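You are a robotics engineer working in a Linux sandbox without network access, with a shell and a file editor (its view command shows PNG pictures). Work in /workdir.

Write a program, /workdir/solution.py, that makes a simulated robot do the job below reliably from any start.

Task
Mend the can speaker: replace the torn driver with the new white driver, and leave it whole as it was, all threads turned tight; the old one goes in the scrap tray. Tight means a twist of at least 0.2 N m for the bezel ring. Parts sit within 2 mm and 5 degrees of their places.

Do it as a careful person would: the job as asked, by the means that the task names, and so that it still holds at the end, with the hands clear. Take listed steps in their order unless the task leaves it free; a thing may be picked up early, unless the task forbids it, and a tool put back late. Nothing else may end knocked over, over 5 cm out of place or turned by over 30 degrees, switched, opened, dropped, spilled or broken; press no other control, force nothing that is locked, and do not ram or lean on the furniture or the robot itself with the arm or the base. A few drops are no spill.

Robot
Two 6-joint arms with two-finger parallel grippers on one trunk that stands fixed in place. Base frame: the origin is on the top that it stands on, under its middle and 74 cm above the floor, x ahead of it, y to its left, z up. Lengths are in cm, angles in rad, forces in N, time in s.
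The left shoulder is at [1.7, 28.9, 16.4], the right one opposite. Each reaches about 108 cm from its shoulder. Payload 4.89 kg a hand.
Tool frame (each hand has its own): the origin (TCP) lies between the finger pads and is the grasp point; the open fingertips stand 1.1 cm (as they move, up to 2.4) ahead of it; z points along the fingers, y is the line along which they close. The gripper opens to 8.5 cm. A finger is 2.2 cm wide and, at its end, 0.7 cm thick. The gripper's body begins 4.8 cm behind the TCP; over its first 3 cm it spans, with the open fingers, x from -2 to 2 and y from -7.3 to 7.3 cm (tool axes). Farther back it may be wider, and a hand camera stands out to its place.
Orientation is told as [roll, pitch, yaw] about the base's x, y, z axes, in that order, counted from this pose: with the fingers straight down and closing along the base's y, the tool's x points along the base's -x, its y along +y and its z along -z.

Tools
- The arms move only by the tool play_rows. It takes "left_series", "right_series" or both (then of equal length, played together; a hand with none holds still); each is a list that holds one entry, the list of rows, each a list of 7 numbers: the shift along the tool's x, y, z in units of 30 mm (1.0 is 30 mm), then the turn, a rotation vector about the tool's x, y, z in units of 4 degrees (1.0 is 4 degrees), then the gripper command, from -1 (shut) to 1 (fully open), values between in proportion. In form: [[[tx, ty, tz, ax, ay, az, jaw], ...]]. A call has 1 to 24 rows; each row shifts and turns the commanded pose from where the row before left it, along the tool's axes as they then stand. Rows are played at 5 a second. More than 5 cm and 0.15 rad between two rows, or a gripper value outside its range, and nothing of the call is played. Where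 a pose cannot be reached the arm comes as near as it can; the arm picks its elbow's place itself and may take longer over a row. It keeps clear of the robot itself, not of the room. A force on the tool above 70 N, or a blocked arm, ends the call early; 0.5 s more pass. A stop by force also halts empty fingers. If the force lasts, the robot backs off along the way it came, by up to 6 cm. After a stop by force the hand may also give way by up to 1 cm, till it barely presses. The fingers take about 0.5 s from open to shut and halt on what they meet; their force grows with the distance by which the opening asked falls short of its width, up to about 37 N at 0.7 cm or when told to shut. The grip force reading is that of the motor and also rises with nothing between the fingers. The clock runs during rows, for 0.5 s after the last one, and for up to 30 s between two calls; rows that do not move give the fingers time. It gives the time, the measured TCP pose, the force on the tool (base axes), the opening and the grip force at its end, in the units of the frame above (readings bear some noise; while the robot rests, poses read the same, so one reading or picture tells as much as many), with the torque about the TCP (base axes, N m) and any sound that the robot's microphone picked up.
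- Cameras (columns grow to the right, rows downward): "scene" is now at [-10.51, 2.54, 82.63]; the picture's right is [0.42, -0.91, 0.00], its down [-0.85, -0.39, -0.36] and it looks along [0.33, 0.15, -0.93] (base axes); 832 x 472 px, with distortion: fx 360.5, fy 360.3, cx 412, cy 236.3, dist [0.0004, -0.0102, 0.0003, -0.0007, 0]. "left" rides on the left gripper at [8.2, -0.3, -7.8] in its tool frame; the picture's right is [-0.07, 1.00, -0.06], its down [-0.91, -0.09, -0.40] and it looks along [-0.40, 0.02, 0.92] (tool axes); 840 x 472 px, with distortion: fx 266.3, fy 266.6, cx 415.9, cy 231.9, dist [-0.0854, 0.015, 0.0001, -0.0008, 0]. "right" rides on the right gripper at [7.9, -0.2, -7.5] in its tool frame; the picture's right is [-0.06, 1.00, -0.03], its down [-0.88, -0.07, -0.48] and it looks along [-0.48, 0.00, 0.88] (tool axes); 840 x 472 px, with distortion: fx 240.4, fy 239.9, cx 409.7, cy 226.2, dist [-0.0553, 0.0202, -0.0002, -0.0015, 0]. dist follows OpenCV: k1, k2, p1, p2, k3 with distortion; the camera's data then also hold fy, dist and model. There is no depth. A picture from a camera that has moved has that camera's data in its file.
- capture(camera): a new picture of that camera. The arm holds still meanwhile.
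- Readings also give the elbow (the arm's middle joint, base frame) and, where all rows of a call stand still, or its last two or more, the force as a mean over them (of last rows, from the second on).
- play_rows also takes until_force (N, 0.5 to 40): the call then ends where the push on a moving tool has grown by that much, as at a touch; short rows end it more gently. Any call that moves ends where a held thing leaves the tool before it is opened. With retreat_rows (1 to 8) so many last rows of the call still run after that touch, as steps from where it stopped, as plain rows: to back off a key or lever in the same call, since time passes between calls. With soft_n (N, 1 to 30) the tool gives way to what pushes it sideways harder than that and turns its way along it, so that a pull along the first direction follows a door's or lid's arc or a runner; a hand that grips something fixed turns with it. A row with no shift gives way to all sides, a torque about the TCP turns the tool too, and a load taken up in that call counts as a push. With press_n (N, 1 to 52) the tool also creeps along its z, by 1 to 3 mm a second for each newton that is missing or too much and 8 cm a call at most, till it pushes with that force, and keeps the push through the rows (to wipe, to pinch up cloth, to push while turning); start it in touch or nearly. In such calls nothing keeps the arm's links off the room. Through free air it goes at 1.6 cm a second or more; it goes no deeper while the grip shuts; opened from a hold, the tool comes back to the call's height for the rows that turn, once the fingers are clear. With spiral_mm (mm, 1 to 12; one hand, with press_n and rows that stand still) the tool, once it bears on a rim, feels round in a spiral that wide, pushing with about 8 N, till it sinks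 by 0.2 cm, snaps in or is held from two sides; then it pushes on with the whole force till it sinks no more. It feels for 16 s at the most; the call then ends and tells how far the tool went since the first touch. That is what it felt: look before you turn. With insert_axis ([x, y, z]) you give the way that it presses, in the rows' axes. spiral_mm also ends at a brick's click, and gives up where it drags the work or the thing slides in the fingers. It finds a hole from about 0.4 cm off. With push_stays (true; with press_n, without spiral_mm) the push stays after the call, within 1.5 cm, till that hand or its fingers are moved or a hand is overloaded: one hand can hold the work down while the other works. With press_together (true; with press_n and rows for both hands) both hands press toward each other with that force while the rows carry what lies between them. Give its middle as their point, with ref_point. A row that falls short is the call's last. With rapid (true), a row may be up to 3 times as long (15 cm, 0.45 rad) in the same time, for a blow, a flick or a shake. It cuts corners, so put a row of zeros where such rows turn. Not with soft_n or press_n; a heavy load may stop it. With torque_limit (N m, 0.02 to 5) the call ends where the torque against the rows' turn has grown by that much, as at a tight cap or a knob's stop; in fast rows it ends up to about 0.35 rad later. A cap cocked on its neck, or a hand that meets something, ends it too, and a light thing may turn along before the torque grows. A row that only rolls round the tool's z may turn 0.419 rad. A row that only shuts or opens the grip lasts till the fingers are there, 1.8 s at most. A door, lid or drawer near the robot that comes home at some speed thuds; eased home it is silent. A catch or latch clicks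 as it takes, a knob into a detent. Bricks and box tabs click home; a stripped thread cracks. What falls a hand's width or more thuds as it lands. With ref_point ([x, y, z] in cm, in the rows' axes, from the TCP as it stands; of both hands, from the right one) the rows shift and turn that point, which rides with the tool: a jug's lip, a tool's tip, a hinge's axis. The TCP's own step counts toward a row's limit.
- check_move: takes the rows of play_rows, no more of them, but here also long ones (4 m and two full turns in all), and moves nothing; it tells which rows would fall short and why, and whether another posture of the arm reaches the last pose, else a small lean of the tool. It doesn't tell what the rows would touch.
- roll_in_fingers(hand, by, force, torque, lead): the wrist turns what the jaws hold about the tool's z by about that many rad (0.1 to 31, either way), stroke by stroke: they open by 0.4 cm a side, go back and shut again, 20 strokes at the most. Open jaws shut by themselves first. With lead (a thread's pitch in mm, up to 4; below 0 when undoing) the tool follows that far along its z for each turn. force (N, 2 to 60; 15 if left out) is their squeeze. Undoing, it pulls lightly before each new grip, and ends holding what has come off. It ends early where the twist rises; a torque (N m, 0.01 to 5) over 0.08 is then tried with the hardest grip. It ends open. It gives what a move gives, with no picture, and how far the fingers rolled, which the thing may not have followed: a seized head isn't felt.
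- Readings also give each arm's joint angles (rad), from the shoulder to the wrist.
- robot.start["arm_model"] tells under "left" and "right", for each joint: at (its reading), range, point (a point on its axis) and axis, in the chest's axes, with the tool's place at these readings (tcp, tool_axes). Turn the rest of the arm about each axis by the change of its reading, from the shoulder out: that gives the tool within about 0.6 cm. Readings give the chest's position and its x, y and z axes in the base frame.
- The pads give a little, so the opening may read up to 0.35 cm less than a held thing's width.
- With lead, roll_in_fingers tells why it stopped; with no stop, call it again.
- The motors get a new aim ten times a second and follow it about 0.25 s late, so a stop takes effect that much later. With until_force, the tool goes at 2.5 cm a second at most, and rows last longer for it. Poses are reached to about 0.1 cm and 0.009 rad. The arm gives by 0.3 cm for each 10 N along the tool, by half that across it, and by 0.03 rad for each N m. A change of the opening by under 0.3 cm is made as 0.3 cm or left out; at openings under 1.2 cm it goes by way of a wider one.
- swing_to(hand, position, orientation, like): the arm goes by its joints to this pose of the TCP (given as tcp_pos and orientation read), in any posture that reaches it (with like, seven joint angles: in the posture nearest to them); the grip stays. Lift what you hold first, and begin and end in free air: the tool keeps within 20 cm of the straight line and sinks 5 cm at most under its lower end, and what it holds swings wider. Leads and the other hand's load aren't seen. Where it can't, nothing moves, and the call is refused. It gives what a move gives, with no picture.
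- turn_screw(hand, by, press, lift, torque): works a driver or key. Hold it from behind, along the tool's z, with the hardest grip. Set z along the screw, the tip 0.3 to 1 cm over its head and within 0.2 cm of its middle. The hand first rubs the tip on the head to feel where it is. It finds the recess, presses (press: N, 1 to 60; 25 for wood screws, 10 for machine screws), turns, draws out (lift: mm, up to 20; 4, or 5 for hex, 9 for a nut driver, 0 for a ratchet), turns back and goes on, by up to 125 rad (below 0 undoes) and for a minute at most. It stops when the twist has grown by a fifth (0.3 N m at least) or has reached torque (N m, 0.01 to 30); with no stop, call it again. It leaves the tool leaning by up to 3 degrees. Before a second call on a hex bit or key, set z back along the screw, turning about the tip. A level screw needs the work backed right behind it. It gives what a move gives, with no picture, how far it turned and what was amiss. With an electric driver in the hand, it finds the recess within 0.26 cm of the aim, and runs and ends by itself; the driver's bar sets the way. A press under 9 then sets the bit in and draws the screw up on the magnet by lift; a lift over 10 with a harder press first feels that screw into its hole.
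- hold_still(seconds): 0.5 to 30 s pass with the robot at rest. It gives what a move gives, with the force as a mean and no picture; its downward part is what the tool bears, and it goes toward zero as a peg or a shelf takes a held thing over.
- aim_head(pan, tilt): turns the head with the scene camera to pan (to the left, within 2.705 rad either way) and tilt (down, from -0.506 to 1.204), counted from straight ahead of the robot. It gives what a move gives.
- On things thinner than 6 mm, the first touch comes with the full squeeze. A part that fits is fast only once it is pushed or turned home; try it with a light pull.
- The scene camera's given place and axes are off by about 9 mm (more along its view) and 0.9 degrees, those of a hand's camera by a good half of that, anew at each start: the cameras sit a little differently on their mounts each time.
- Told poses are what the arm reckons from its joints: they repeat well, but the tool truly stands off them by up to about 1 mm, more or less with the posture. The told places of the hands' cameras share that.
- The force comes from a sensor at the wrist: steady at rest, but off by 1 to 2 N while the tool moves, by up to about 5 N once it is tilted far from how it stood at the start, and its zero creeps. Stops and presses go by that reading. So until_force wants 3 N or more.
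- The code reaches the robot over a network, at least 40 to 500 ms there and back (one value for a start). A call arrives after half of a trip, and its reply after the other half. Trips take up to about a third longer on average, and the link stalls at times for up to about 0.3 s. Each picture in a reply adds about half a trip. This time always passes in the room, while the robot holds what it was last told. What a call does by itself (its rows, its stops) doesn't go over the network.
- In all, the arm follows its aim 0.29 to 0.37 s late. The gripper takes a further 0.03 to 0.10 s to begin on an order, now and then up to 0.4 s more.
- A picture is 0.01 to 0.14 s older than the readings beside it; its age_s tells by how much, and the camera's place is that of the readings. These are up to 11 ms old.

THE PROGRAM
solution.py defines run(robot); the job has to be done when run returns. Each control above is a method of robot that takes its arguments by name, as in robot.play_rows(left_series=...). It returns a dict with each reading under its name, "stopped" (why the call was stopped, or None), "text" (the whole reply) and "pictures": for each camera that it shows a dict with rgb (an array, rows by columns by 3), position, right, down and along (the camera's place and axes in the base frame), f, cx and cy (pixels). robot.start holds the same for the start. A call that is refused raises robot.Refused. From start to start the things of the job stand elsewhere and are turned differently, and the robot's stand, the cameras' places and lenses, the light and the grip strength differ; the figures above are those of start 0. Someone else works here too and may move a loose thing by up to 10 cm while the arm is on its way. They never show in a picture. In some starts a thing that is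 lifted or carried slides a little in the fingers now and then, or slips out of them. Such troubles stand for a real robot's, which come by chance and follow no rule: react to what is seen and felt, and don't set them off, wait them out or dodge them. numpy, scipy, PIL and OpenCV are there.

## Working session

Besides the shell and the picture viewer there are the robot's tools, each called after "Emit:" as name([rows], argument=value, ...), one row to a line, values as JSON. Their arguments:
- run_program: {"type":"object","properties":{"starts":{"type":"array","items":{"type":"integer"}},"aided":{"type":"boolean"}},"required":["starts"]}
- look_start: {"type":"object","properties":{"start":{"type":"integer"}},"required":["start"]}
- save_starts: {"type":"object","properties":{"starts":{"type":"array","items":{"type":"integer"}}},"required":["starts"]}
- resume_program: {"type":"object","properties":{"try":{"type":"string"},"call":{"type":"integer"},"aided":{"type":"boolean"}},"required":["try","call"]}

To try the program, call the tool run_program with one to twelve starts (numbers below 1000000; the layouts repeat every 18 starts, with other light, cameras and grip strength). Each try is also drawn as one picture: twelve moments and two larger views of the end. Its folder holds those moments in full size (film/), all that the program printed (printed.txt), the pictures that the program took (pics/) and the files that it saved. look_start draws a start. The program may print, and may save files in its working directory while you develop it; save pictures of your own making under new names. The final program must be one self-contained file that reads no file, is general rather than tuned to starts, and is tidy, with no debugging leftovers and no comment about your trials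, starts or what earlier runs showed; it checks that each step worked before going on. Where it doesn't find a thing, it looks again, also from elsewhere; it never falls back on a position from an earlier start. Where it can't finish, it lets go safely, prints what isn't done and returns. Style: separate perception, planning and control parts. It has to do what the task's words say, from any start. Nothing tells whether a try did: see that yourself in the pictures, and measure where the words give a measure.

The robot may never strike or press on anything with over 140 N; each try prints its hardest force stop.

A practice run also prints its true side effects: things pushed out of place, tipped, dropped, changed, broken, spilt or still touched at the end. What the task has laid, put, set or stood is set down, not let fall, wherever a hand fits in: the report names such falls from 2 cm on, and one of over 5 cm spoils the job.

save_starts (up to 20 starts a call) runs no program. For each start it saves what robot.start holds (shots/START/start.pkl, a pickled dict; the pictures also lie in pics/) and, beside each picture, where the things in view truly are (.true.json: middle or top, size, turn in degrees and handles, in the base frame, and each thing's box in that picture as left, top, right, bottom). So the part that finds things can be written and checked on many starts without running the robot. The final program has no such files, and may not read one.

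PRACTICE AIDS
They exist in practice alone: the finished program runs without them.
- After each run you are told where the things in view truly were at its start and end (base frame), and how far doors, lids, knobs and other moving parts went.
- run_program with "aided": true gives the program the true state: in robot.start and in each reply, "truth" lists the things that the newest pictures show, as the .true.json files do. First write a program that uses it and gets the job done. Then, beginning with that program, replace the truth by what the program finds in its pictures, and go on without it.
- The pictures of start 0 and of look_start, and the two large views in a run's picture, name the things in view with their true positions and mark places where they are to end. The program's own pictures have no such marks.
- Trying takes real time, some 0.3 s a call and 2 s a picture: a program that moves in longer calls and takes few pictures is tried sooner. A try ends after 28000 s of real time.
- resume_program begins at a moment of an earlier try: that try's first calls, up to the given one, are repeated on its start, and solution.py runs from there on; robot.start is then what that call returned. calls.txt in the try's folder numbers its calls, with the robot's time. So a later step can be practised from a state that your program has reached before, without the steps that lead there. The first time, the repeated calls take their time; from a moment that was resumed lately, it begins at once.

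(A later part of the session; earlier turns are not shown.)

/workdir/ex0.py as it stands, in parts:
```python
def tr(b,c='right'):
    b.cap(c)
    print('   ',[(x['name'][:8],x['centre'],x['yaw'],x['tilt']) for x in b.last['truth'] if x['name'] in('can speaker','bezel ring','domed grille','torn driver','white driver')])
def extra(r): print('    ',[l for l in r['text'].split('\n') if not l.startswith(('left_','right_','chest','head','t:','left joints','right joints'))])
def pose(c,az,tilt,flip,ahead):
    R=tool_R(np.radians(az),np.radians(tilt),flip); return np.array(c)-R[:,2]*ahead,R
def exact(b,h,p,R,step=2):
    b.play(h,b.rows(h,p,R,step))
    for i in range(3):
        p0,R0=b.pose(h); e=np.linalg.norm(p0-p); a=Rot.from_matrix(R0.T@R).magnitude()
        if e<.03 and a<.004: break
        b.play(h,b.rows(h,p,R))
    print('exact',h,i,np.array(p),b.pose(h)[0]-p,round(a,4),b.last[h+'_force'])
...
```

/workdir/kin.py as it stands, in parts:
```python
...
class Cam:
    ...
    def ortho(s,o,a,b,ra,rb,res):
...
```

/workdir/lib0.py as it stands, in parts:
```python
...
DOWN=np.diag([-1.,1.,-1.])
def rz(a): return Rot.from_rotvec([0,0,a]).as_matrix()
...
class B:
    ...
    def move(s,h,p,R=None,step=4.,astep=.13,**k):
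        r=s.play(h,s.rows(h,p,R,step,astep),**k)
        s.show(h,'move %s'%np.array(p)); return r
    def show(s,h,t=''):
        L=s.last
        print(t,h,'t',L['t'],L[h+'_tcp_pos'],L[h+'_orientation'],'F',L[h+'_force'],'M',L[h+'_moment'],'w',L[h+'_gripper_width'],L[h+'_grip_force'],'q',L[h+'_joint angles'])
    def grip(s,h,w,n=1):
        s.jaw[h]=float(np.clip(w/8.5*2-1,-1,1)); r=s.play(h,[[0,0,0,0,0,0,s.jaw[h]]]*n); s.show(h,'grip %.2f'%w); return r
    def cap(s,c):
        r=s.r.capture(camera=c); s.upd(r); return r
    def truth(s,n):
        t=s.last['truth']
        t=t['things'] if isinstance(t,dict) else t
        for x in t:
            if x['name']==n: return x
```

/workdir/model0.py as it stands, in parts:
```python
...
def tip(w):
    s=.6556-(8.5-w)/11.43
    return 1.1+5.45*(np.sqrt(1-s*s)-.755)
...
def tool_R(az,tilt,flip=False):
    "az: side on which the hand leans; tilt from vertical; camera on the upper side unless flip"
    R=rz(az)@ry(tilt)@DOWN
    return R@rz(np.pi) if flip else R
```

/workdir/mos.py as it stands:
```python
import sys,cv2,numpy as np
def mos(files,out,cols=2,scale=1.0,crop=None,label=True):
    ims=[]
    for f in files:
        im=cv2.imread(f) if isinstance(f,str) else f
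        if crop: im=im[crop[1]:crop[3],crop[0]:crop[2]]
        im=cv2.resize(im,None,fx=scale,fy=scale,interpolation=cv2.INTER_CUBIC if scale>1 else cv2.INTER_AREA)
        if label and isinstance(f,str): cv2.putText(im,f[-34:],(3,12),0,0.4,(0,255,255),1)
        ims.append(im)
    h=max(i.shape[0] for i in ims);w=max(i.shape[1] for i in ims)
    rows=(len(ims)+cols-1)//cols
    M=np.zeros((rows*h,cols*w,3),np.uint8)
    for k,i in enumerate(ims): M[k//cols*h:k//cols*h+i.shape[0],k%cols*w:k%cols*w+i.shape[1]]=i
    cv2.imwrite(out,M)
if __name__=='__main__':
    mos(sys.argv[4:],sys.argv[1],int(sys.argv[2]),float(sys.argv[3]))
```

Emit:
resume_program(try="runs/008_start10", call=51, aided=true)

```text
start 10: the program ran to its end; ended at 159 s after 62 calls; force stops 0; side effects: cs body is still touched; picture: runs/009_start10/film.png
truly, at the start (base frame, cm): can speaker middle [19.1, 3.4, 2.4], turned 121.0 degrees; white driver middle [17.8, -11.3, 0.8], turned 12.0 degrees; domed grille middle [19.1, 3.4, 6.4], turned 121.0 degrees; bezel ring middle [19.1, 3.4, 5.8], turned 121.0 degrees; scrap top [9.0, 17.3, -0.1], turned 116.0 degrees
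truly, at the end (base frame, cm): can speaker middle [19.2, 3.3, 2.6], turned 121.0 degrees; white driver middle [17.8, -11.3, 0.8], turned 12.0 degrees; domed grille middle [19.2, 3.3, 6.6], turned 121.0 degrees; bezel ring middle [24.0, -6.0, 0.7], turned 30.0 degrees; torn driver middle [19.2, 3.3, 4.9], turned 121.0 degrees; scrap top [9.0, 17.3, -0.1], turned 116.0 degrees; scrap tray middle [9.0, 17.3, 0.5], turned 116.0 degrees; spares board middle [11.3, -23.1, 0.0], turned 69.0 degrees; leaflet middle [-18.7, -4.5, 12.1], turned 87.0 degrees; full-range driver middle [27.4, -46.4, 0.8], turned 54.0 degrees
.02] w 5.58 27.7 q [0.894, 0.065, 0.0, 2.416, 2.779, 1.381, -0.56]
pull 660 rose 0.51 [19.12, 3.04, 8.05] yaw 85.0 F [0.1, -0.6, -0.8] M [0.13, -0.01, 0.02] w 5.58 27.7 | oF [1.1, -1.8, -1.1] -0.34
     []
    [('can spea', [19.2, 3.3, 2.6], 121.0, 0), ('white dr', [17.8, -11.3, 0.8], 12.0, 0), ('domed gr', [19.2, 3.3, 6.6], 121.0, 0), ('bezel ri', [19.2, 3.4, 6.9], 60.0, 0)]
move [19.12  3.04 11.05] right t 148.8 [19.16, 3.04, 11.06] [-0.003, -0.352, 1.483] F [-0.2, 0.0, -1.2] M [0.06, -0.05, 0.0] w 5.58 28.3 q [0.892, -0.014, 0.0, 2.382, 2.665, 1.379, -0.562]
     []
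    [('can spea', [19.2, 3.3, 2.6], 121.0, 0), ('white dr', [17.8, -11.3, 0.8], 12.0, 0), ('domed gr', [19.2, 3.3, 6.6], 121.0, 0), ('bezel ri', [19.2, 3.4, 9.9], 60.0, 0), ('torn dri', [19.2, 3.3, 4.9], 121.0, 0)]
move [23.804 -6.28  10.94 ] right t 151.0 [23.8, -6.29, 10.94] [0.003, -0.349, 0.962] F [-0.5, 0.2, 0.4] M [-0.03, -0.06, 0.01] w 5.58 27.7 q [0.709, -0.201, 0.0, 2.555, 2.693, 1.482, -0.239]
    [('can spea', [19.2, 3.3, 2.6], 121.0, 0), ('white dr', [17.8, -11.3, 0.8], 12.0, 0), ('domed gr', [19.2, 3.3, 6.6], 121.0, 0), ('bezel ri', [24.0, -6.0, 9.8], 31.0, 1), ('torn dri', [19.2, 3.3, 4.9], 121.0, 0)]
move [23.804 -6.28   3.44 ] right t 153.4 [23.85, -6.26, 3.5] [-0.004, -0.352, 0.962] F [0.1, -0.3, -0.2] M [0.06, 0.01, 0.05] w 5.58 28.1 q [0.712, 0.084, 0.0, 2.644, 3.072, 1.489, -0.234]
STOP right stopped in row 13 (right hand): the force on the tool changed by as much as was asked; the commanded pose now lies on the row's line, as far along as the tool got
move [23.804 -6.28   0.94 ] right t 156.6 [23.82, -6.27, 1.95] [0.005, -0.347, 0.96] F [0.1, -0.5, 0.9] M [0.08, -0.02, 0.04] w 5.58 27.9 q [0.707, 0.152, 0.0, 2.653, 3.142, 1.482, -0.237]
     ["stopped in row 13 (right hand): the force on the tool changed by as much as was asked; the commanded pose now lies on the row's line, as far along as the tool got"]
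grip 7.00 right t 157.7 [23.82, -6.27, 1.94] [0.005, -0.347, 0.96] F [-0.4, 0.0, 0.5] M [0.01, -0.06, 0.0] w 7.0 0.0 q [0.707, 0.152, 0.0, 2.653, 3.142, 1.482, -0.237]
move [23.804 -6.28  10.94 ] right t 159.1 [23.73, -6.31, 11.02] [-0.007, -0.351, 0.955] F [-0.9, 0.0, 0.0] M [0.04, -0.13, -0.03] w 7.0 0.1 q [0.719, -0.199, 0.0, 2.555, 2.698, 1.497, -0.222]
    [('can spea', [19.2, 3.3, 2.6], 121.0, 0), ('white dr', [17.8, -11.3, 0.8], 12.0, 0), ('domed gr', [19.2, 3.3, 6.6], 121.0, 0), ('bezel ri', [24.0, -6.0, 0.7], 30.0, 0), ('torn dri', [19.2, 3.3, 4.9], 121.0, 0)]
```

```bash
cd /workdir; D=$(ls -d runs/* | tail -1); echo $D; grep -v '^grip\|^move\|^turn -60\|^shut\|^ *\[\]' $D/printed.txt | cut -c1-230; python3 mos.py tmp/a.png 2 1 $(ls $D/pics/*.png | tail -n 6)
```

```text
runs/009_start10
turn 60 [19.03, 3.09, 7.39] yaw 85.3 F [-0.6, 2.9, -0.2] M [0.03, -0.08, -0.03] w 5.58 27.9 | oF [1.4, -3.9, 2.2] -0.28
STOP right stopped in row 5 (right hand): the force on the tool changed by as much as was asked; the commanded pose now lies on the row's line, as far along as the tool got
pull 300 rose 0.01 [19.08, 3.13, 7.4] yaw 85.2 F [-0.4, -1.3, -0.3] M [0.09, -0.01, 0.06] w 5.58 27.6 | oF [1.7, -1.0, 0.9] -0.35
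     ["stopped in row 5 (right hand): the force on the tool changed by as much as was asked; the commanded pose now lies on the row's line, as far along as the tool got"]
    [('can spea', [19.1, 3.4, 2.4], 121.0, 0), ('white dr', [17.8, -11.3, 0.8], 12.0, 0), ('domed gr', [19.2, 3.4, 6.4], 121.0, 0), ('bezel ri', [19.1, 3.4, 6.0], 59.0, 0)]
turn 60 [19.08, 3.12, 7.36] yaw 85.1 F [-0.3, -0.2, 0.5] M [0.12, -0.01, -0.03] w 5.47 28.0 | oF [0.6, -2.3, 0.8] -0.33
STOP right stopped in row 5 (right hand): the force on the tool changed by as much as was asked; the commanded pose now lies on the row's line, as far along as the tool got
pull 360 rose 0.07 [19.11, 3.09, 7.43] yaw 85.1 F [0.0, -0.2, -1.5] M [0.09, -0.05, 0.01] w 5.47 27.1 | oF [1.2, -1.3, 0.9] -0.32
     ["stopped in row 5 (right hand): the force on the tool changed by as much as was asked; the commanded pose now lies on the row's line, as far along as the tool got"]
turn 60 [19.13, 3.07, 7.45] yaw 85.3 F [-1.9, 0.7, -0.7] M [0.15, 0.07, 0.01] w 5.58 27.4 | oF [3.5, -2.2, 0.8] -0.32
STOP right stopped in row 6 (right hand): the force on the tool changed by as much as was asked; the commanded pose now lies on the row's line, as far along as the tool got
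pull 420 rose 0.08 [19.15, 3.1, 7.53] yaw 85.3 F [-0.4, 0.0, -2.3] M [0.02, 0.04, 0.02] w 5.58 27.8 | oF [2.3, -1.0, 0.1] -0.3
     ["stopped in row 6 (right hand): the force on the tool changed by as much as was asked; the commanded pose now lies on the row's line, as far along as the tool got"]
turn 60 [19.13, 3.09, 7.41] yaw 84.9 F [-1.6, -1.0, 4.2] M [0.05, 0.02, -0.03] w 5.58 27.4 | oF [2.9, -0.9, -5.3] -0.31
STOP right stopped in row 4 (right hand): the force on the tool changed by as much as was asked; the commanded pose now lies on the row's line, as far along as the tool got
pull 480 rose 0.05 [19.14, 3.06, 7.46] yaw 84.9 F [0.7, 0.7, -2.1] M [0.09, 0.05, 0.04] w 5.58 27.7 | oF [0.2, -2.7, 1.2] -0.34
     ["stopped in row 4 (right hand): the force on the tool changed by as much as was asked; the commanded pose now lies on the row's line, as far along as the tool got"]
    [('can spea', [19.2, 3.3, 2.5], 121.0, 0), ('white dr', [17.8, -11.3, 0.8], 12.0, 0), ('domed gr', [19.2, 3.3, 6.5], 121.0, 0), ('bezel ri', [19.2, 3.3, 6.2], -121.0, 0)]
turn 60 [19.18, 3.09, 7.49] yaw 85.4 F [-0.2, -2.6, -0.6] M [-0.03, -0.03, -0.03] w 5.47 26.9 | oF [1.9, 0.4, -0.9] -0.35
STOP right stopped in row 6 (right hand): the force on the tool changed by as much as was asked; the commanded pose now lies on the row's line, as far along as the tool got
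pull 540 rose 0.07 [19.16, 3.08, 7.56] yaw 85.4 F [-0.1, -1.7, -1.7] M [0.1, -0.02, 0.0] w 5.47 26.8 | oF [1.5, -0.5, 0.1] -0.32
     ["stopped in row 6 (right hand): the force on the tool changed by as much as was asked; the commanded pose now lies on the row's line, as far along as the tool got"]
turn 60 [19.14, 3.0, 7.54] yaw 84.7 F [0.0, 0.1, 1.2] M [0.01, -0.08, -0.05] w 5.58 28.1 | oF [0.8, -1.6, -2.3] -0.28
STOP right stopped in row 7 (right hand): the force on the tool changed by as much as was asked; the commanded pose now lies on the row's line, as far along as the tool got
pull 600 rose 0.09 [19.15, 3.02, 7.63] yaw 84.8 F [-0.3, 0.2, -1.8] M [-0.06, -0.05, -0.03] w 5.58 27.3 | oF [1.6, -0.9, 0.0] -0.32
     ["stopped in row 7 (right hand): the force on the tool changed by as much as was asked; the commanded pose now lies on the row's line, as far along as the tool got"]
turn 60 [19.14, 3.04, 7.54] yaw 85.1 F [-0.2, -0.4, -0.8] M [0.06, -0.05, 0.02] w 5.58 26.9 | oF [1.4, -1.7, -1.0] -0.39
pull 660 rose 0.51 [19.12, 3.04, 8.05] yaw 85.0 F [0.1, -0.6, -0.8] M [0.13, -0.01, 0.02] w 5.58 27.7 | oF [1.1, -1.8, -1.1] -0.34
    [('can spea', [19.2, 3.3, 2.6], 121.0, 0), ('white dr', [17.8, -11.3, 0.8], 12.0, 0), ('domed gr', [19.2, 3.3, 6.6], 121.0, 0), ('bezel ri', [19.2, 3.4, 6.9], 60.0, 0)]
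    [('can spea', [19.2, 3.3, 2.6], 121.0, 0), ('white dr', [17.8, -11.3, 0.8], 12.0, 0), ('domed gr', [19.2, 3.3, 6.6], 121.0, 0), ('bezel ri', [19.2, 3.4, 9.9], 60.0, 0), ('torn dri', [19.2, 3.3, 4.9], 121.0, 0)]
    [('can spea', [19.2, 3.3, 2.6], 121.0, 0), ('white dr', [17.8, -11.3, 0.8], 12.0, 0), ('domed gr', [19.2, 3.3, 6.6], 121.0, 0), ('bezel ri', [24.0, -6.0, 9.8], 31.0, 1), ('torn dri', [19.2, 3.3, 4.9], 121.0, 0)]
STOP right stopped in row 13 (right hand): the force on the tool changed by as much as was asked; the commanded pose now lies on the row's line, as far along as the tool got
     ["stopped in row 13 (right hand): the force on the tool changed by as much as was asked; the commanded pose now lies on the row's line, as far along as the tool got"]
    [('can spea', [19.2, 3.3, 2.6], 121.0, 0), ('white dr', [17.8, -11.3, 0.8], 12.0, 0), ('domed gr', [19.2, 3.3, 6.6], 121.0, 0), ('bezel ri', [24.0, -6.0, 0.7], 30.0, 0), ('torn dri', [19.2, 3.3, 4.9], 121.0, 0)]
```

View /workdir/tmp/a.png

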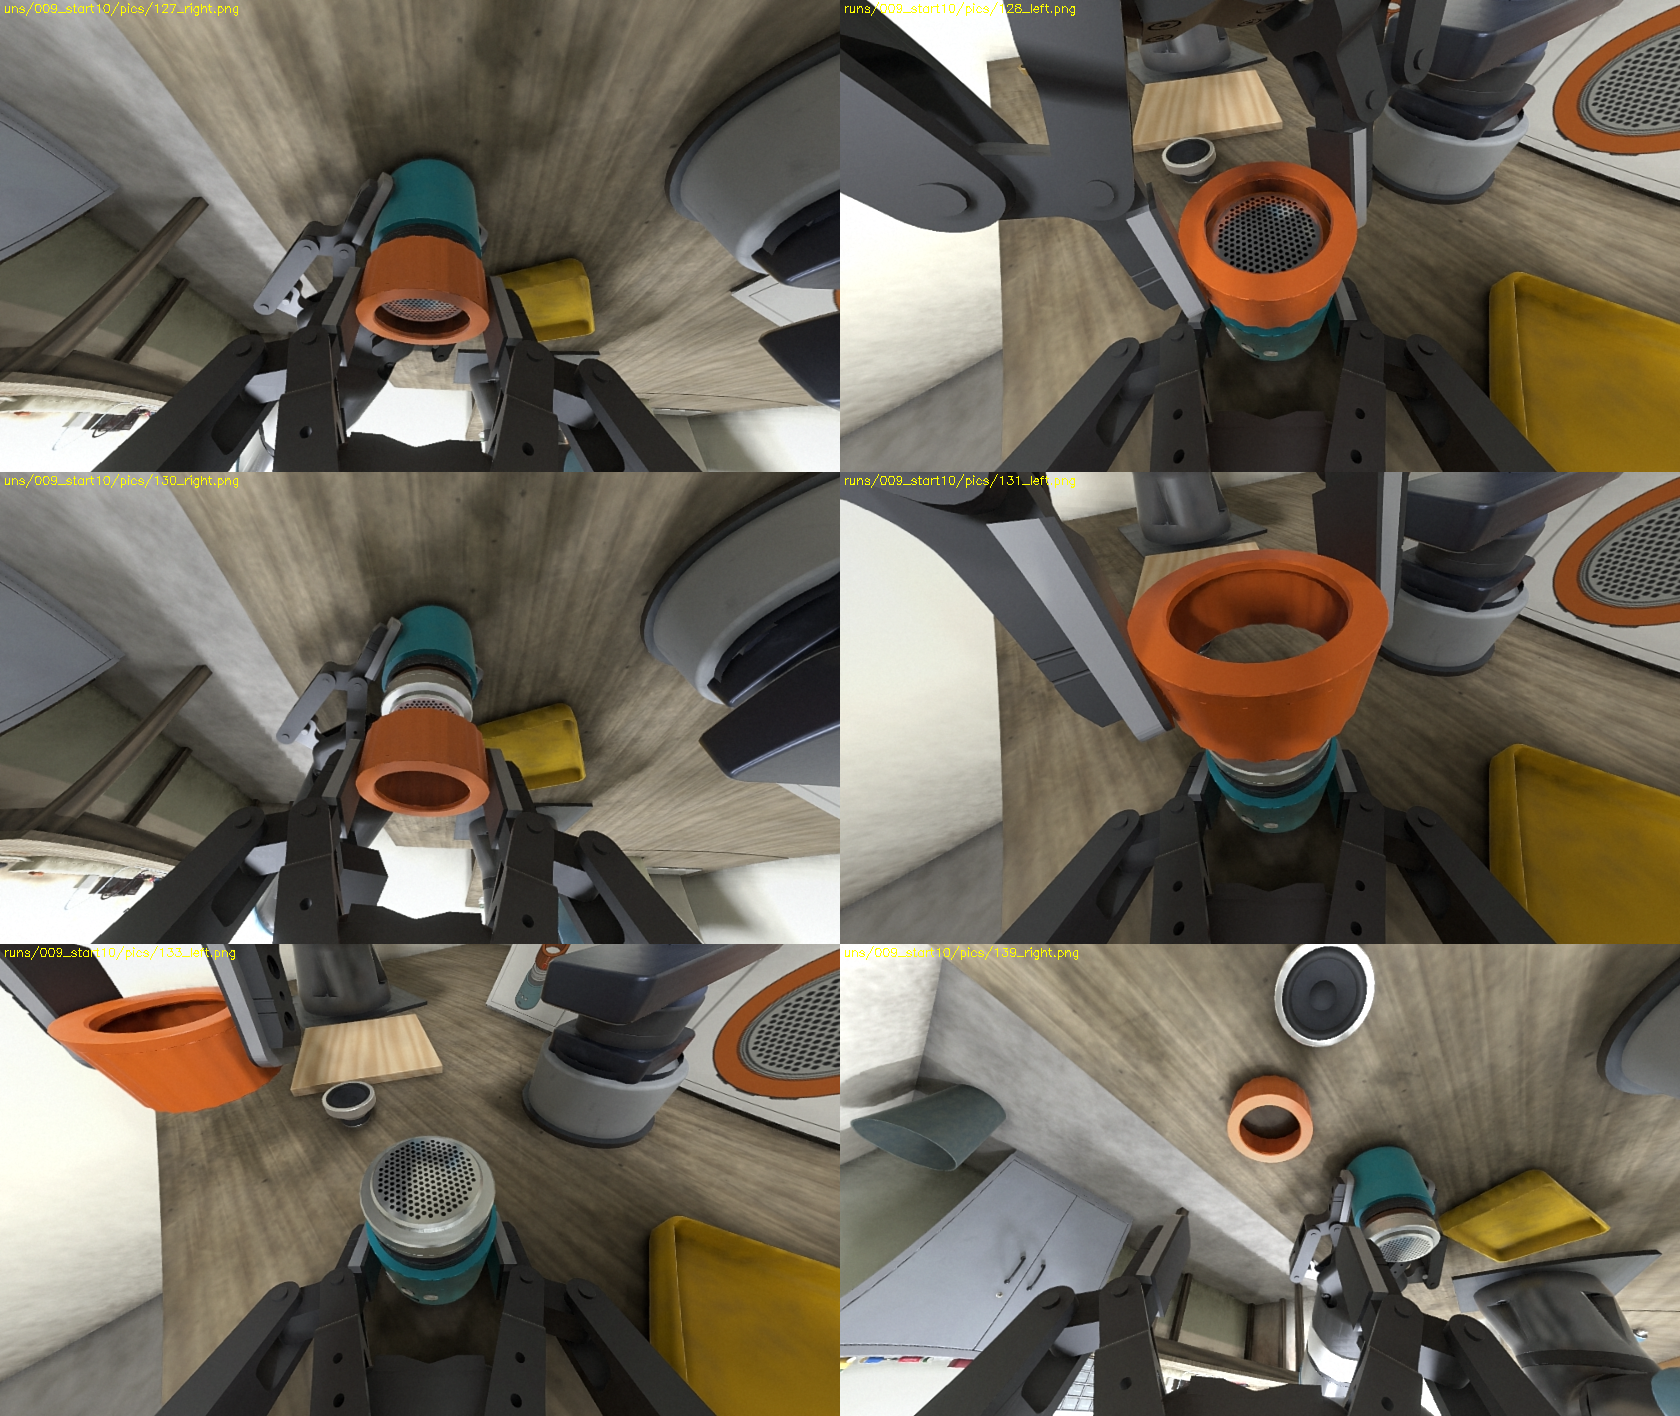

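```bash
cd /workdir; tail -2 runs/009_start10/calls.txt; cat lib0.py model0.py ex0.py > solution.py; cat >> solution.py <<'E'
def run(robot):
    b=B(robot); b.show('left'); b.jaw['left']=-1; b.jaw['right']=7/8.5*2-1
    p,R=b.pose('left'); b.move('left',p-[0,0,.3],step=.05,until_force=3); b.grip('left',8.5); tr(b,'left')
    b.move('left',p-R[:,2]*8+[0,0,3],R); b.move('left',p-R[:,2]*10+[0,0,12],R)
    c=np.array(b.truth('can speaker')['centre'])
    Rv=tool_R(np.radians(70),np.radians(52),True)
    b.move('left',[27,18,20],rz(np.radians(-20))@DOWN);b.move('left',[27,18,20],rz(np.radians(-110))@DOWN); b.move('left',[24,12,16],Rv)
    view=np.array([c[0]+1.0,c[1]+2.7,10.0]); away=view+[3,8,3]
    def look():
        b.move('left',view,Rv); tr(b,'left'); b.move('left',away,Rv)
    look()
    R=rz(np.radians(70))@DOWN
    def pick(c,ztip,w):
        b.grip('right',w+1); p=np.array([c[0],c[1],ztip+tip(w)])
        b.move('right',[c[0],c[1],13],R); b.cap('right'); exact(b,'right',p,R,1); b.grip('right',0); r=b.move('right',p+[0,0,1],step=.2); extra(r); b.move('right',[c[0],c[1],13],R); tr(b)
    def put(c,z):
        b.move('right',[c[0],c[1],13],R); b.move('right',[c[0],c[1],z+1],R,step=2); r=b.move('right',[c[0],c[1],z-1],R,step=.1,until_force=3); b.grip('right',6); b.move('right',[c[0],c[1],9],R); tr(b); b.move('right',[c[0],c[1],13],R)
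    pick(c,5.8,4.8); put([12,-8],1.7); look()
    pick(c,5.35,4.4); put([22,-18],3.6); look()
    b.move('right',[c[0],c[1],10],R); b.cap('right');b.move('right',[c[0],c[1],13],R)
    b.move('right',[30,-15,20],R)
    b.move('left',view+[0,0,5],Rv); b.move('left',[20,-11,14],Rv);
    R2=tool_R(np.radians(10),np.radians(55),True); b.move('left',[24,-14,14],R2); b.move('left',[22,-14.5,5.5],R2); b.cap('left'); b.move('left',[24,-14,14],R2); b.move('left',[30,15,20],Rv)
E
```

```text
112 159.1 s play_rows
113 159.2 s capture
```

Emit:
resume_program(try="runs/009_start10", call=113, aided=true)

```text
start 10: the program ran to its end; ended at 239 s after 62 calls; force stops 2, the hardest at 110 N; side effects: none; picture: runs/010_start10/film.png
truly, at the start (base frame, cm): can speaker middle [19.1, 3.4, 2.4], turned 121.0 degrees; white driver middle [17.8, -11.3, 0.8], turned 12.0 degrees; domed grille middle [19.1, 3.4, 6.4], turned 121.0 degrees; bezel ring middle [19.1, 3.4, 5.8], turned 121.0 degrees; scrap top [9.0, 17.3, -0.1], turned 116.0 degrees
truly, at the end (base frame, cm): can speaker middle [19.1, 3.3, 2.4], turned 121.0 degrees; white driver middle [17.8, -11.3, 0.8], turned 12.0 degrees; domed grille middle [12.0, -7.9, 0.2], turned 123.0 degrees; bezel ring middle [24.0, -6.0, 0.7], turned 30.0 degrees; torn driver middle [22.9, -15.9, 1.2], turned 136.0 degrees; scrap top [9.0, 17.3, -0.1], turned 116.0 degrees; spares board middle [11.3, -23.1, 0.0], turned 69.0 degrees; scrap tray middle [9.0, 17.3, 0.5], turned 116.0 degrees; full-range driver middle [27.4, -46.4, 0.8], turned 54.0 degrees; leaflet middle [-18.7, -4.5, 12.1], turned 87.0 degrees
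3 0.1 q [0.209, -0.232, 0.0, 2.717, 2.309, 0.677, -1.796]
    [('can spea', [19.1, 3.3, 2.4], 121.0, 0), ('white dr', [17.8, -11.3, 0.8], 12.0, 0), ('domed gr', [12.0, -7.9, 0.2], 123.0, 0), ('bezel ri', [24.0, -6.0, 0.7], 30.0, 0), ('torn dri', [22.9, -15.9, 1.2], 136.0, 63)]
move [23.1 14.  13. ] left t 223.3 [23.03, 14.03, 13.01] [0.003, -0.911, -1.918] F [1.0, -1.7, 0.3] M [0.14, 0.02, -0.24] w 8.53 0.1 q [-0.152, -0.49, 0.0, 2.621, 1.58, 0.803, -2.297]
move [19.1  3.3 10. ] right t 225.2 [19.07, 3.29, 9.99] [0.0, 0.002, 1.222] F [0.4, 0.5, -1.1] M [-0.08, 0.02, 0.01] w 6.05 0.1 q [1.002, 0.106, 0.0, 2.136, 2.243, 1.571, -0.222]
move [19.1  3.3 13. ] right t 226.2 [19.14, 3.31, 13.04] [0.002, -0.002, 1.222] F [-0.8, 0.7, 0.0] M [-0.11, -0.13, 0.0] w 6.05 0.1 q [0.998, 0.058, 0.0, 2.096, 2.155, 1.567, -0.223]
move [ 30 -15  20] right t 228.1 [29.94, -15.06, 19.92] [0.005, -0.005, 1.222] F [-0.4, 0.2, -0.5] M [-0.05, -0.06, 0.0] w 6.05 0.0 q [0.459, -0.33, 0.0, 2.224, 1.895, 1.564, -0.763]
move [20.1  6.  15. ] left t 229.4 [20.08, 6.0, 15.03] [-0.002, -0.906, -1.918] F [1.2, -0.8, 0.0] M [0.02, 0.06, -0.24] w 8.53 0.0 q [0.209, -0.417, 0.0, 2.634, 2.039, 0.677, -1.794]
move [ 20 -11  14] left t 231.2 [20.0, -11.05, 13.97] [-0.002, -0.907, -1.918] F [1.4, -0.6, 0.7] M [0.1, 0.08, -0.24] w 8.53 0.0 q [0.707, 0.201, 0.0, 2.381, 3.002, 0.74, -1.026]
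move [ 24 -14  14] left t 234.3 [23.59, -13.55, 13.99] [0.079, -0.955, -3.02] F [-11.5, 17.6, 0.6] M [-1.15, -0.57, 0.17] w 8.43 0.1 q [0.733, 0.492, 0.0, 1.602, 1.405, 0.841, -2.517]
STOP left stopped in row 3 (right hand): the force on the tool passed its limit at 96 N (the readings are from after the stop) (hand on the other arm); the commanded pose is now the measured one
move [ 22.  -14.5   5.5] left t 235.6 [23.33, -14.41, 10.77] [0.146, -0.866, -3.054] F [-5.1, 2.3, 7.4] M [-0.11, -0.59, -0.1] w 8.53 0.0 q [0.752, 0.49, 0.0, 1.688, 1.627, 0.852, -2.445]
move [ 24 -14  14] left t 237.5 [23.53, -13.76, 13.2] [-0.031, -0.995, -2.946] F [-16.1, 6.6, -18.8] M [-0.53, -0.22, 0.12] w 8.47 0.1 q [0.742, 0.543, 0.0, 1.548, 1.326, 0.855, -2.52]
STOP left stopped in row 3 (right hand): the force on the tool passed its limit at 110 N (the readings are from after the stop) (hand on the other arm); the commanded pose is now the measured one
move [30 15 20] left t 238.6 [24.03, -10.44, 14.48] [-0.157, -0.974, -2.887] F [-6.3, 0.2, 1.4] M [-0.95, -0.7, -0.26] w 8.33 0.1 q [0.717, 0.511, 0.0, 1.545, 1.241, 0.944, -2.531]
```

```bash
cd /workdir; D=$(ls -d runs/* | tail -1); echo $D; head -3 $D/printed.txt | cut -c1-200; grep  '^grip 0\|STOP\|^exact\|^  ' $D/printed.txt | cut -c1-250; ls $D/pics/*.png | xargs -n1 basename | xargs; python3 -c "
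from mos import *
import glob
mos(sorted(glob.glob('$D/pics/*.png'))[-12:],'tmp/a.png',4,1,(210,60,640,472))"
```

```text
runs/010_start10
 left t 159.2 [19.72, 4.08, 2.26] [0.002, 1.146, 0.964] F [1.5, -1.9, -0.6] M [0.23, -0.05, -0.4] w 5.51 27.5 q [0.227, 0.319, 0.0, 2.59, 2.222, 0.562, 0.799]
STOP left stopped in row 7 (left hand): the force on the tool changed by as much as was asked; the commanded pose now lies on the row's line, as far along as the tool got
move [19.72  4.08  1.96] left t 161.3 [19.7, 4.09, 2.09] [-0.002, 1.145, 0.962] F [1.4, -2.0, 1.5] M [0.25, -0.1, -0.4] w 5.51 27.7 q [0.227, 0.328, 0.0, 2.592, 2.232, 0.562, 0.799]
STOP left stopped in row 7 (left hand): the force on the tool changed by as much as was asked; the commanded pose now lies on the row's line, as far along as the tool got
    [('can spea', [19.1, 3.3, 2.4], 121.0, 0), ('white dr', [17.8, -11.3, 0.8], 12.0, 0), ('domed gr', [19.2, 3.3, 6.4], 121.0, 0), ('bezel ri', [24.0, -6.0, 0.7], 30.0, 0), ('torn dri', [19.2, 3.3, 4.7], 121.0, 0)]
    [('can spea', [19.1, 3.3, 2.4], 121.0, 0), ('white dr', [17.8, -11.3, 0.8], 12.0, 0), ('domed gr', [19.2, 3.3, 6.4], 121.0, 0), ('bezel ri', [24.0, -6.0, 0.7], 30.0, 0), ('torn dri', [19.2, 3.3, 4.7], 121.0, 0)]
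exact right 2 [19.1    3.3    7.926] [-0.02  -0.05  -0.066] 0.0024 [0.2, 0.1, -0.8]
grip 0.00 right t 186.0 [19.08, 3.29, 7.87] [0.003, 0.0, 1.223] F [0.0, 0.0, -0.5] M [-0.03, -0.03, 0.01] w 4.79 27.5 q [1.0, 0.145, 0.0, 2.162, 2.309, 1.567, -0.223]
     []
    [('can spea', [19.1, 3.3, 2.4], 121.0, 0), ('white dr', [17.8, -11.3, 0.8], 12.0, 0), ('domed gr', [19.1, 3.3, 11.7], 122.0, 2), ('bezel ri', [24.0, -6.0, 0.7], 30.0, 0), ('torn dri', [19.1, 3.3, 4.7], 122.0, 0)]
STOP right stopped in row 13 (right hand): the force on the tool changed by as much as was asked; the commanded pose now lies on the row's line, as far along as the tool got
    [('can spea', [19.1, 3.3, 2.4], 121.0, 0), ('white dr', [17.8, -11.3, 0.8], 12.0, 0), ('domed gr', [12.0, -7.9, 0.2], 123.0, 0), ('bezel ri', [24.0, -6.0, 0.7], 30.0, 0), ('torn dri', [19.1, 3.3, 4.7], 122.0, 0)]
    [('can spea', [19.1, 3.3, 2.4], 121.0, 0), ('white dr', [17.8, -11.3, 0.8], 12.0, 0), ('domed gr', [12.0, -7.9, 0.2], 123.0, 0), ('bezel ri', [24.0, -6.0, 0.7], 30.0, 0), ('torn dri', [19.1, 3.3, 4.7], 122.0, 0)]
exact right 1 [19.1   3.3   7.54] [0.01 0.01 0.01] 0.002 [0.1, 0.2, -0.3]
grip 0.00 right t 209.1 [19.11, 3.31, 7.56] [0.0, -0.002, 1.222] F [0.3, 0.2, -0.1] M [-0.06, 0.01, 0.01] w 4.35 27.5 q [1.002, 0.152, 0.0, 2.168, 2.321, 1.571, -0.22]
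     []
    [('can spea', [19.1, 3.3, 2.4], 121.0, 0), ('white dr', [17.8, -11.3, 0.8], 12.0, 0), ('domed gr', [12.0, -7.9, 0.2], 123.0, 0), ('bezel ri', [24.0, -6.0, 0.7], 30.0, 0), ('torn dri', [19.1, 3.3, 10.2], 122.0, 1)]
STOP right stopped in row 3 (right hand): the force on the tool changed by as much as was asked; the commanded pose now lies on the row's line, as far along as the tool got
    [('can spea', [19.1, 3.3, 2.4], 121.0, 0), ('white dr', [17.8, -11.3, 0.8], 12.0, 0), ('domed gr', [12.0, -7.9, 0.2], 123.0, 0), ('bezel ri', [24.0, -6.0, 0.7], 30.0, 0), ('torn dri', [22.9, -15.9, 1.2], 136.0, 63)]
    [('can spea', [19.1, 3.3, 2.4], 121.0, 0), ('white dr', [17.8, -11.3, 0.8], 12.0, 0), ('domed gr', [12.0, -7.9, 0.2], 123.0, 0), ('bezel ri', [24.0, -6.0, 0.7], 30.0, 0), ('torn dri', [22.9, -15.9, 1.2], 136.0, 63)]
STOP left stopped in row 3 (right hand): the force on the tool passed its limit at 96 N (the readings are from after the stop) (hand on the other arm); the commanded pose is now the measured one
STOP left stopped in row 3 (right hand): the force on the tool passed its limit at 110 N (the readings are from after the stop) (hand on the other arm); the commanded pose is now the measured one
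141_right.png 145_left.png 153_left.png 157_right.png 166_right.png 173_right.png 176_left.png 181_right.png 187_right.png 194_right.png 197_left.png 200_right.png 208_left.png
```

View /workdir/tmp/a.png

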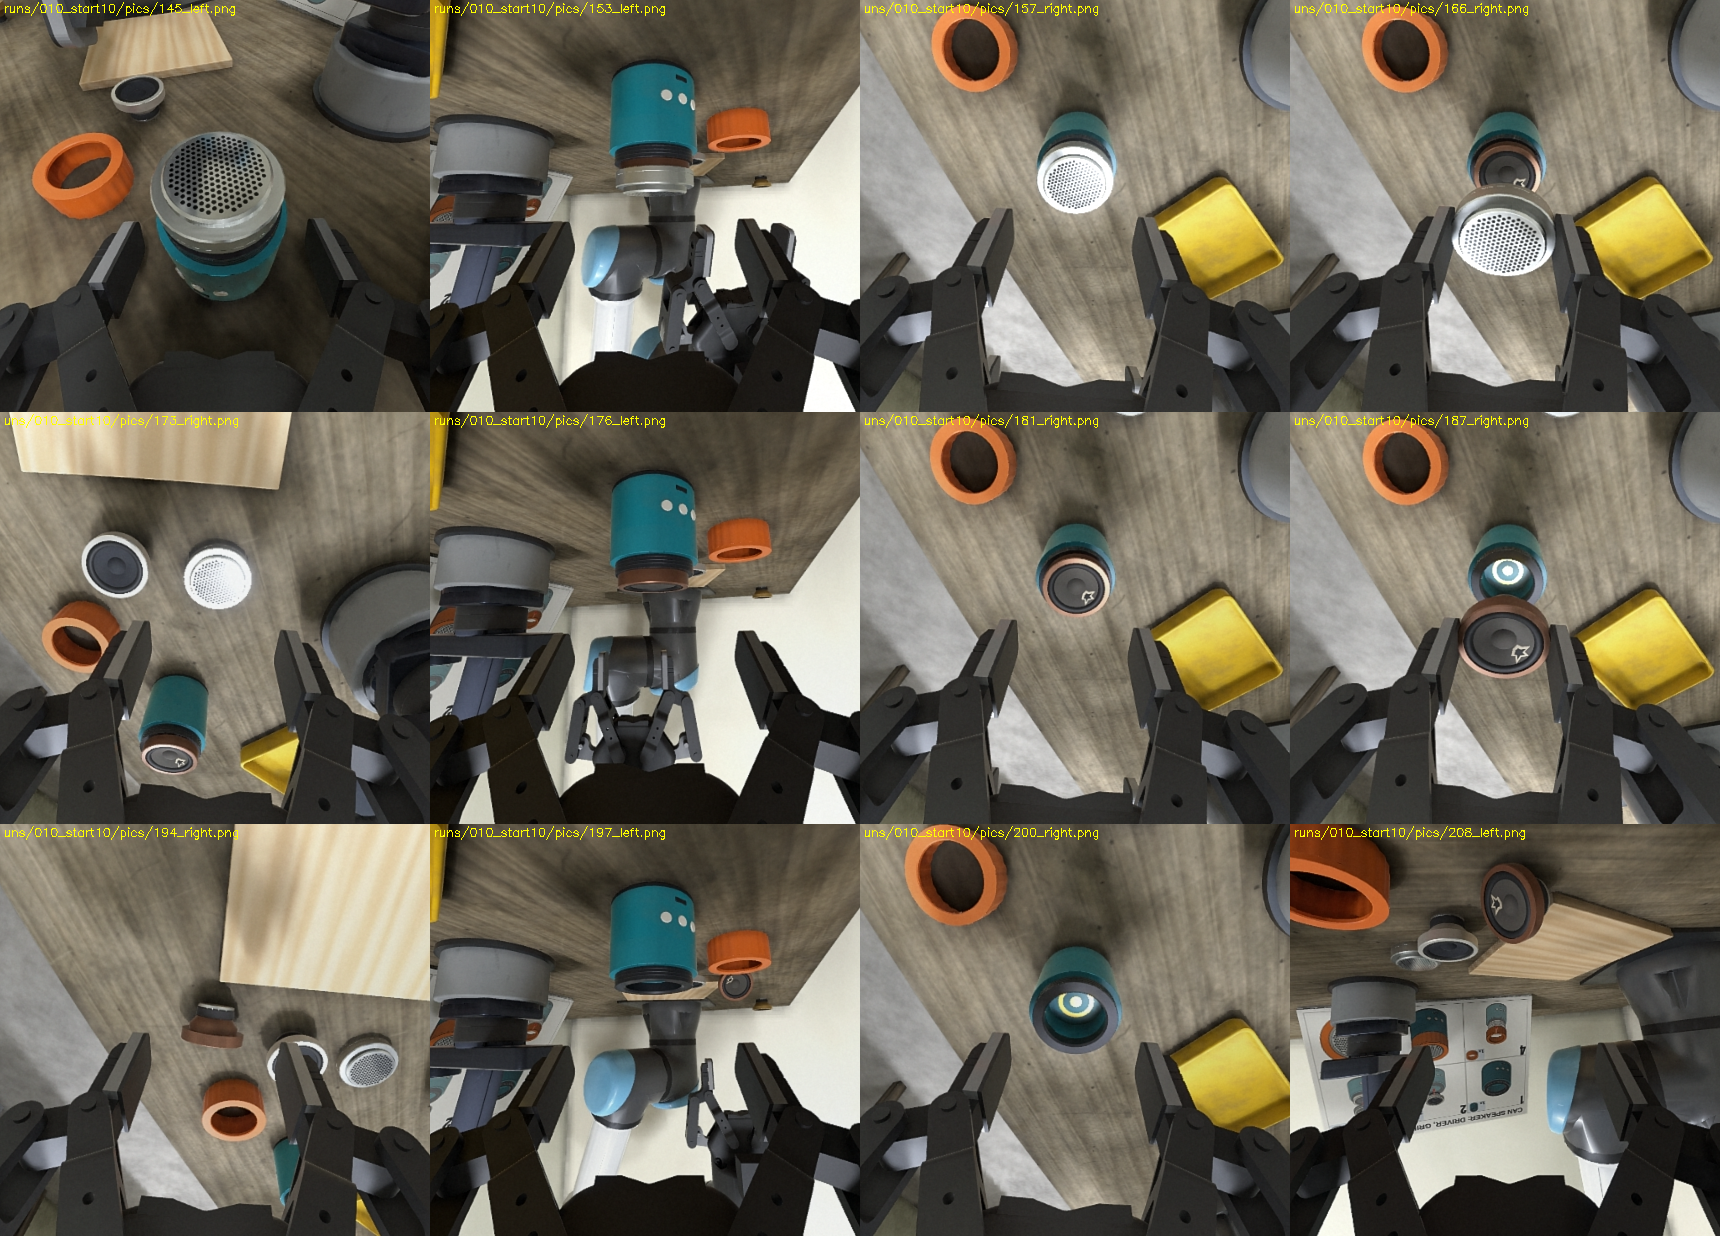

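```bash
cd /workdir; python3 - <<'E'
from kin import *
from mos import mos
P='runs/010_start10/pics/'
g=lambda i:(255*(i/255.)**.6).astype(np.uint8)
ims=[]
for f in ('153_left','176_left','197_left'):
    c=Cam(P+f+'.png'); o=np.array([19.15,3.3,-.5]); d=o-c.p; a=np.array([d[1],-d[0],0]); a/=np.linalg.norm(a); print(c.p)
    ims.append(g(c.ortho(o,a,[0,0,1],(-4,4),(3,9),70)))
c=Cam(P+'208_left.png'); o=np.array([17.8,-11.3,-.5]); d=o-c.p; a=np.array([d[1],-d[0],0]); a/=np.linalg.norm(a); print(c.p)
ims.append(g(c.ortho(o,a,[0,0,1],(-4,4),(-1,5),70)))
c=Cam(P+'200_right.png'); print(c.p)
ims.append(g(c.ortho([19.1,3.3,5.2],[1,0,0],[0,1,0],(-4,4),(-3,3),70)))
c=Cam(P+'194_right.png'); print(c.p)
ims.append(g(c.ortho([22.9,-15.9,1.2],[.94,-.34,0],[.34,.94,0],(-4,4),(-3,3),70)))
c=Cam(P+'181_right.png')
ims.append(g(c.ortho([19.1,3.3,6.0],[1,0,0],[0,1,0],(-4,4),(-3,3),70)))
ims.append(g(c.ortho([24,-6,1.9],[1,0,0],[0,1,0],(-4,4),(-3,3),70)))
c=Cam(P+'145_left.png')
ims.append(g(c.ortho([19.1,3.3,6.9],[1,0,0],[0,1,0],(-4,4),(-3,3),70)))
mos(ims,'tmp/a.png',3)
E
```

```text
[24.07 15.93  8.64]
[24.04 15.89  8.68]
[24.07 15.86  8.68]
[ 33.91 -12.74   9.83]
[16.39 -4.47 17.48]
[ 19.3  -25.77  16.43]
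```

View /workdir/tmp/a.png

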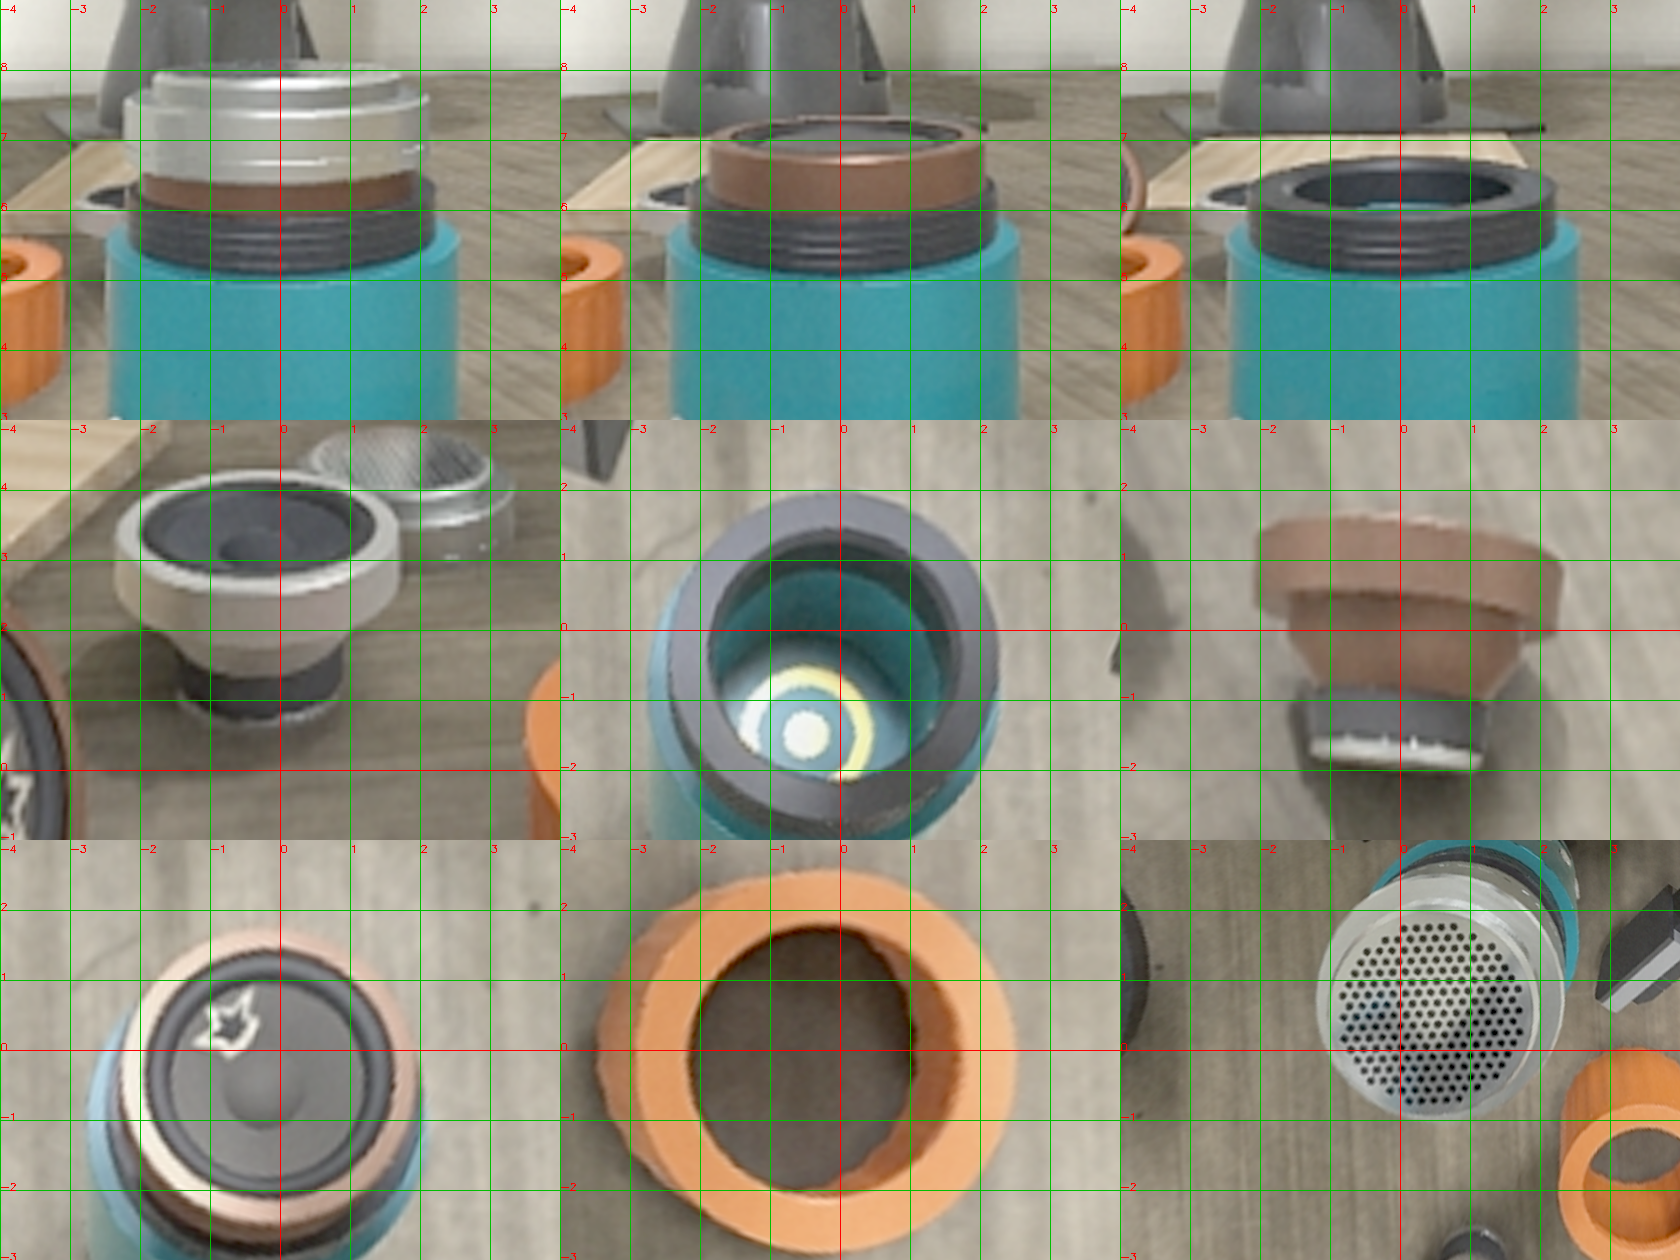

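Emit:
save_starts(starts=[18,19,20,21,22,23,24,25,26,27,28,29,30,31,32,33,34,35,36,54])

```text
shots/18: start.pkl, pics/000_scene.true.json, pics/000_right.true.json, pics/000_left.true.json
shots/19: start.pkl, pics/000_scene.true.json, pics/000_right.true.json, pics/000_left.true.json
shots/20: start.pkl, pics/000_scene.true.json, pics/000_right.true.json, pics/000_left.true.json
shots/21: start.pkl, pics/000_scene.true.json, pics/000_right.true.json, pics/000_left.true.json
shots/22: start.pkl, pics/000_scene.true.json, pics/000_right.true.json, pics/000_left.true.json
shots/23: start.pkl, pics/000_scene.true.json, pics/000_right.true.json, pics/000_left.true.json
shots/24: start.pkl, pics/000_scene.true.json, pics/000_right.true.json, pics/000_left.true.json
shots/25: start.pkl, pics/000_scene.true.json, pics/000_right.true.json, pics/000_left.true.json
shots/26: start.pkl, pics/000_scene.true.json, pics/000_right.true.json, pics/000_left.true.json
shots/27: start.pkl, pics/000_scene.true.json, pics/000_right.true.json, pics/000_left.true.json
shots/28: start.pkl, pics/000_scene.true.json, pics/000_right.true.json, pics/000_left.true.json
shots/29: start.pkl, pics/000_scene.true.json, pics/000_right.true.json, pics/000_left.true.json
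shots/30: start.pkl, pics/000_scene.true.json, pics/000_right.true.json, pics/000_left.true.json
shots/31: start.pkl, pics/000_scene.true.json, pics/000_right.true.json, pics/000_left.true.json
shots/32: start.pkl, pics/000_scene.true.json, pics/000_right.true.json, pics/000_left.true.json
shots/33: start.pkl, pics/000_scene.true.json, pics/000_right.true.json, pics/000_left.true.json
shots/34: start.pkl, pics/000_scene.true.json, pics/000_right.true.json, pics/000_left.true.json
shots/35: start.pkl, pics/000_scene.true.json, pics/000_right.true.json, pics/000_left.true.json
shots/36: start.pkl, pics/000_scene.true.json, pics/000_right.true.json, pics/000_left.true.json
shots/54: start.pkl, pics/000_scene.true.json, pics/000_right.true.json, pics/000_left.true.json
```

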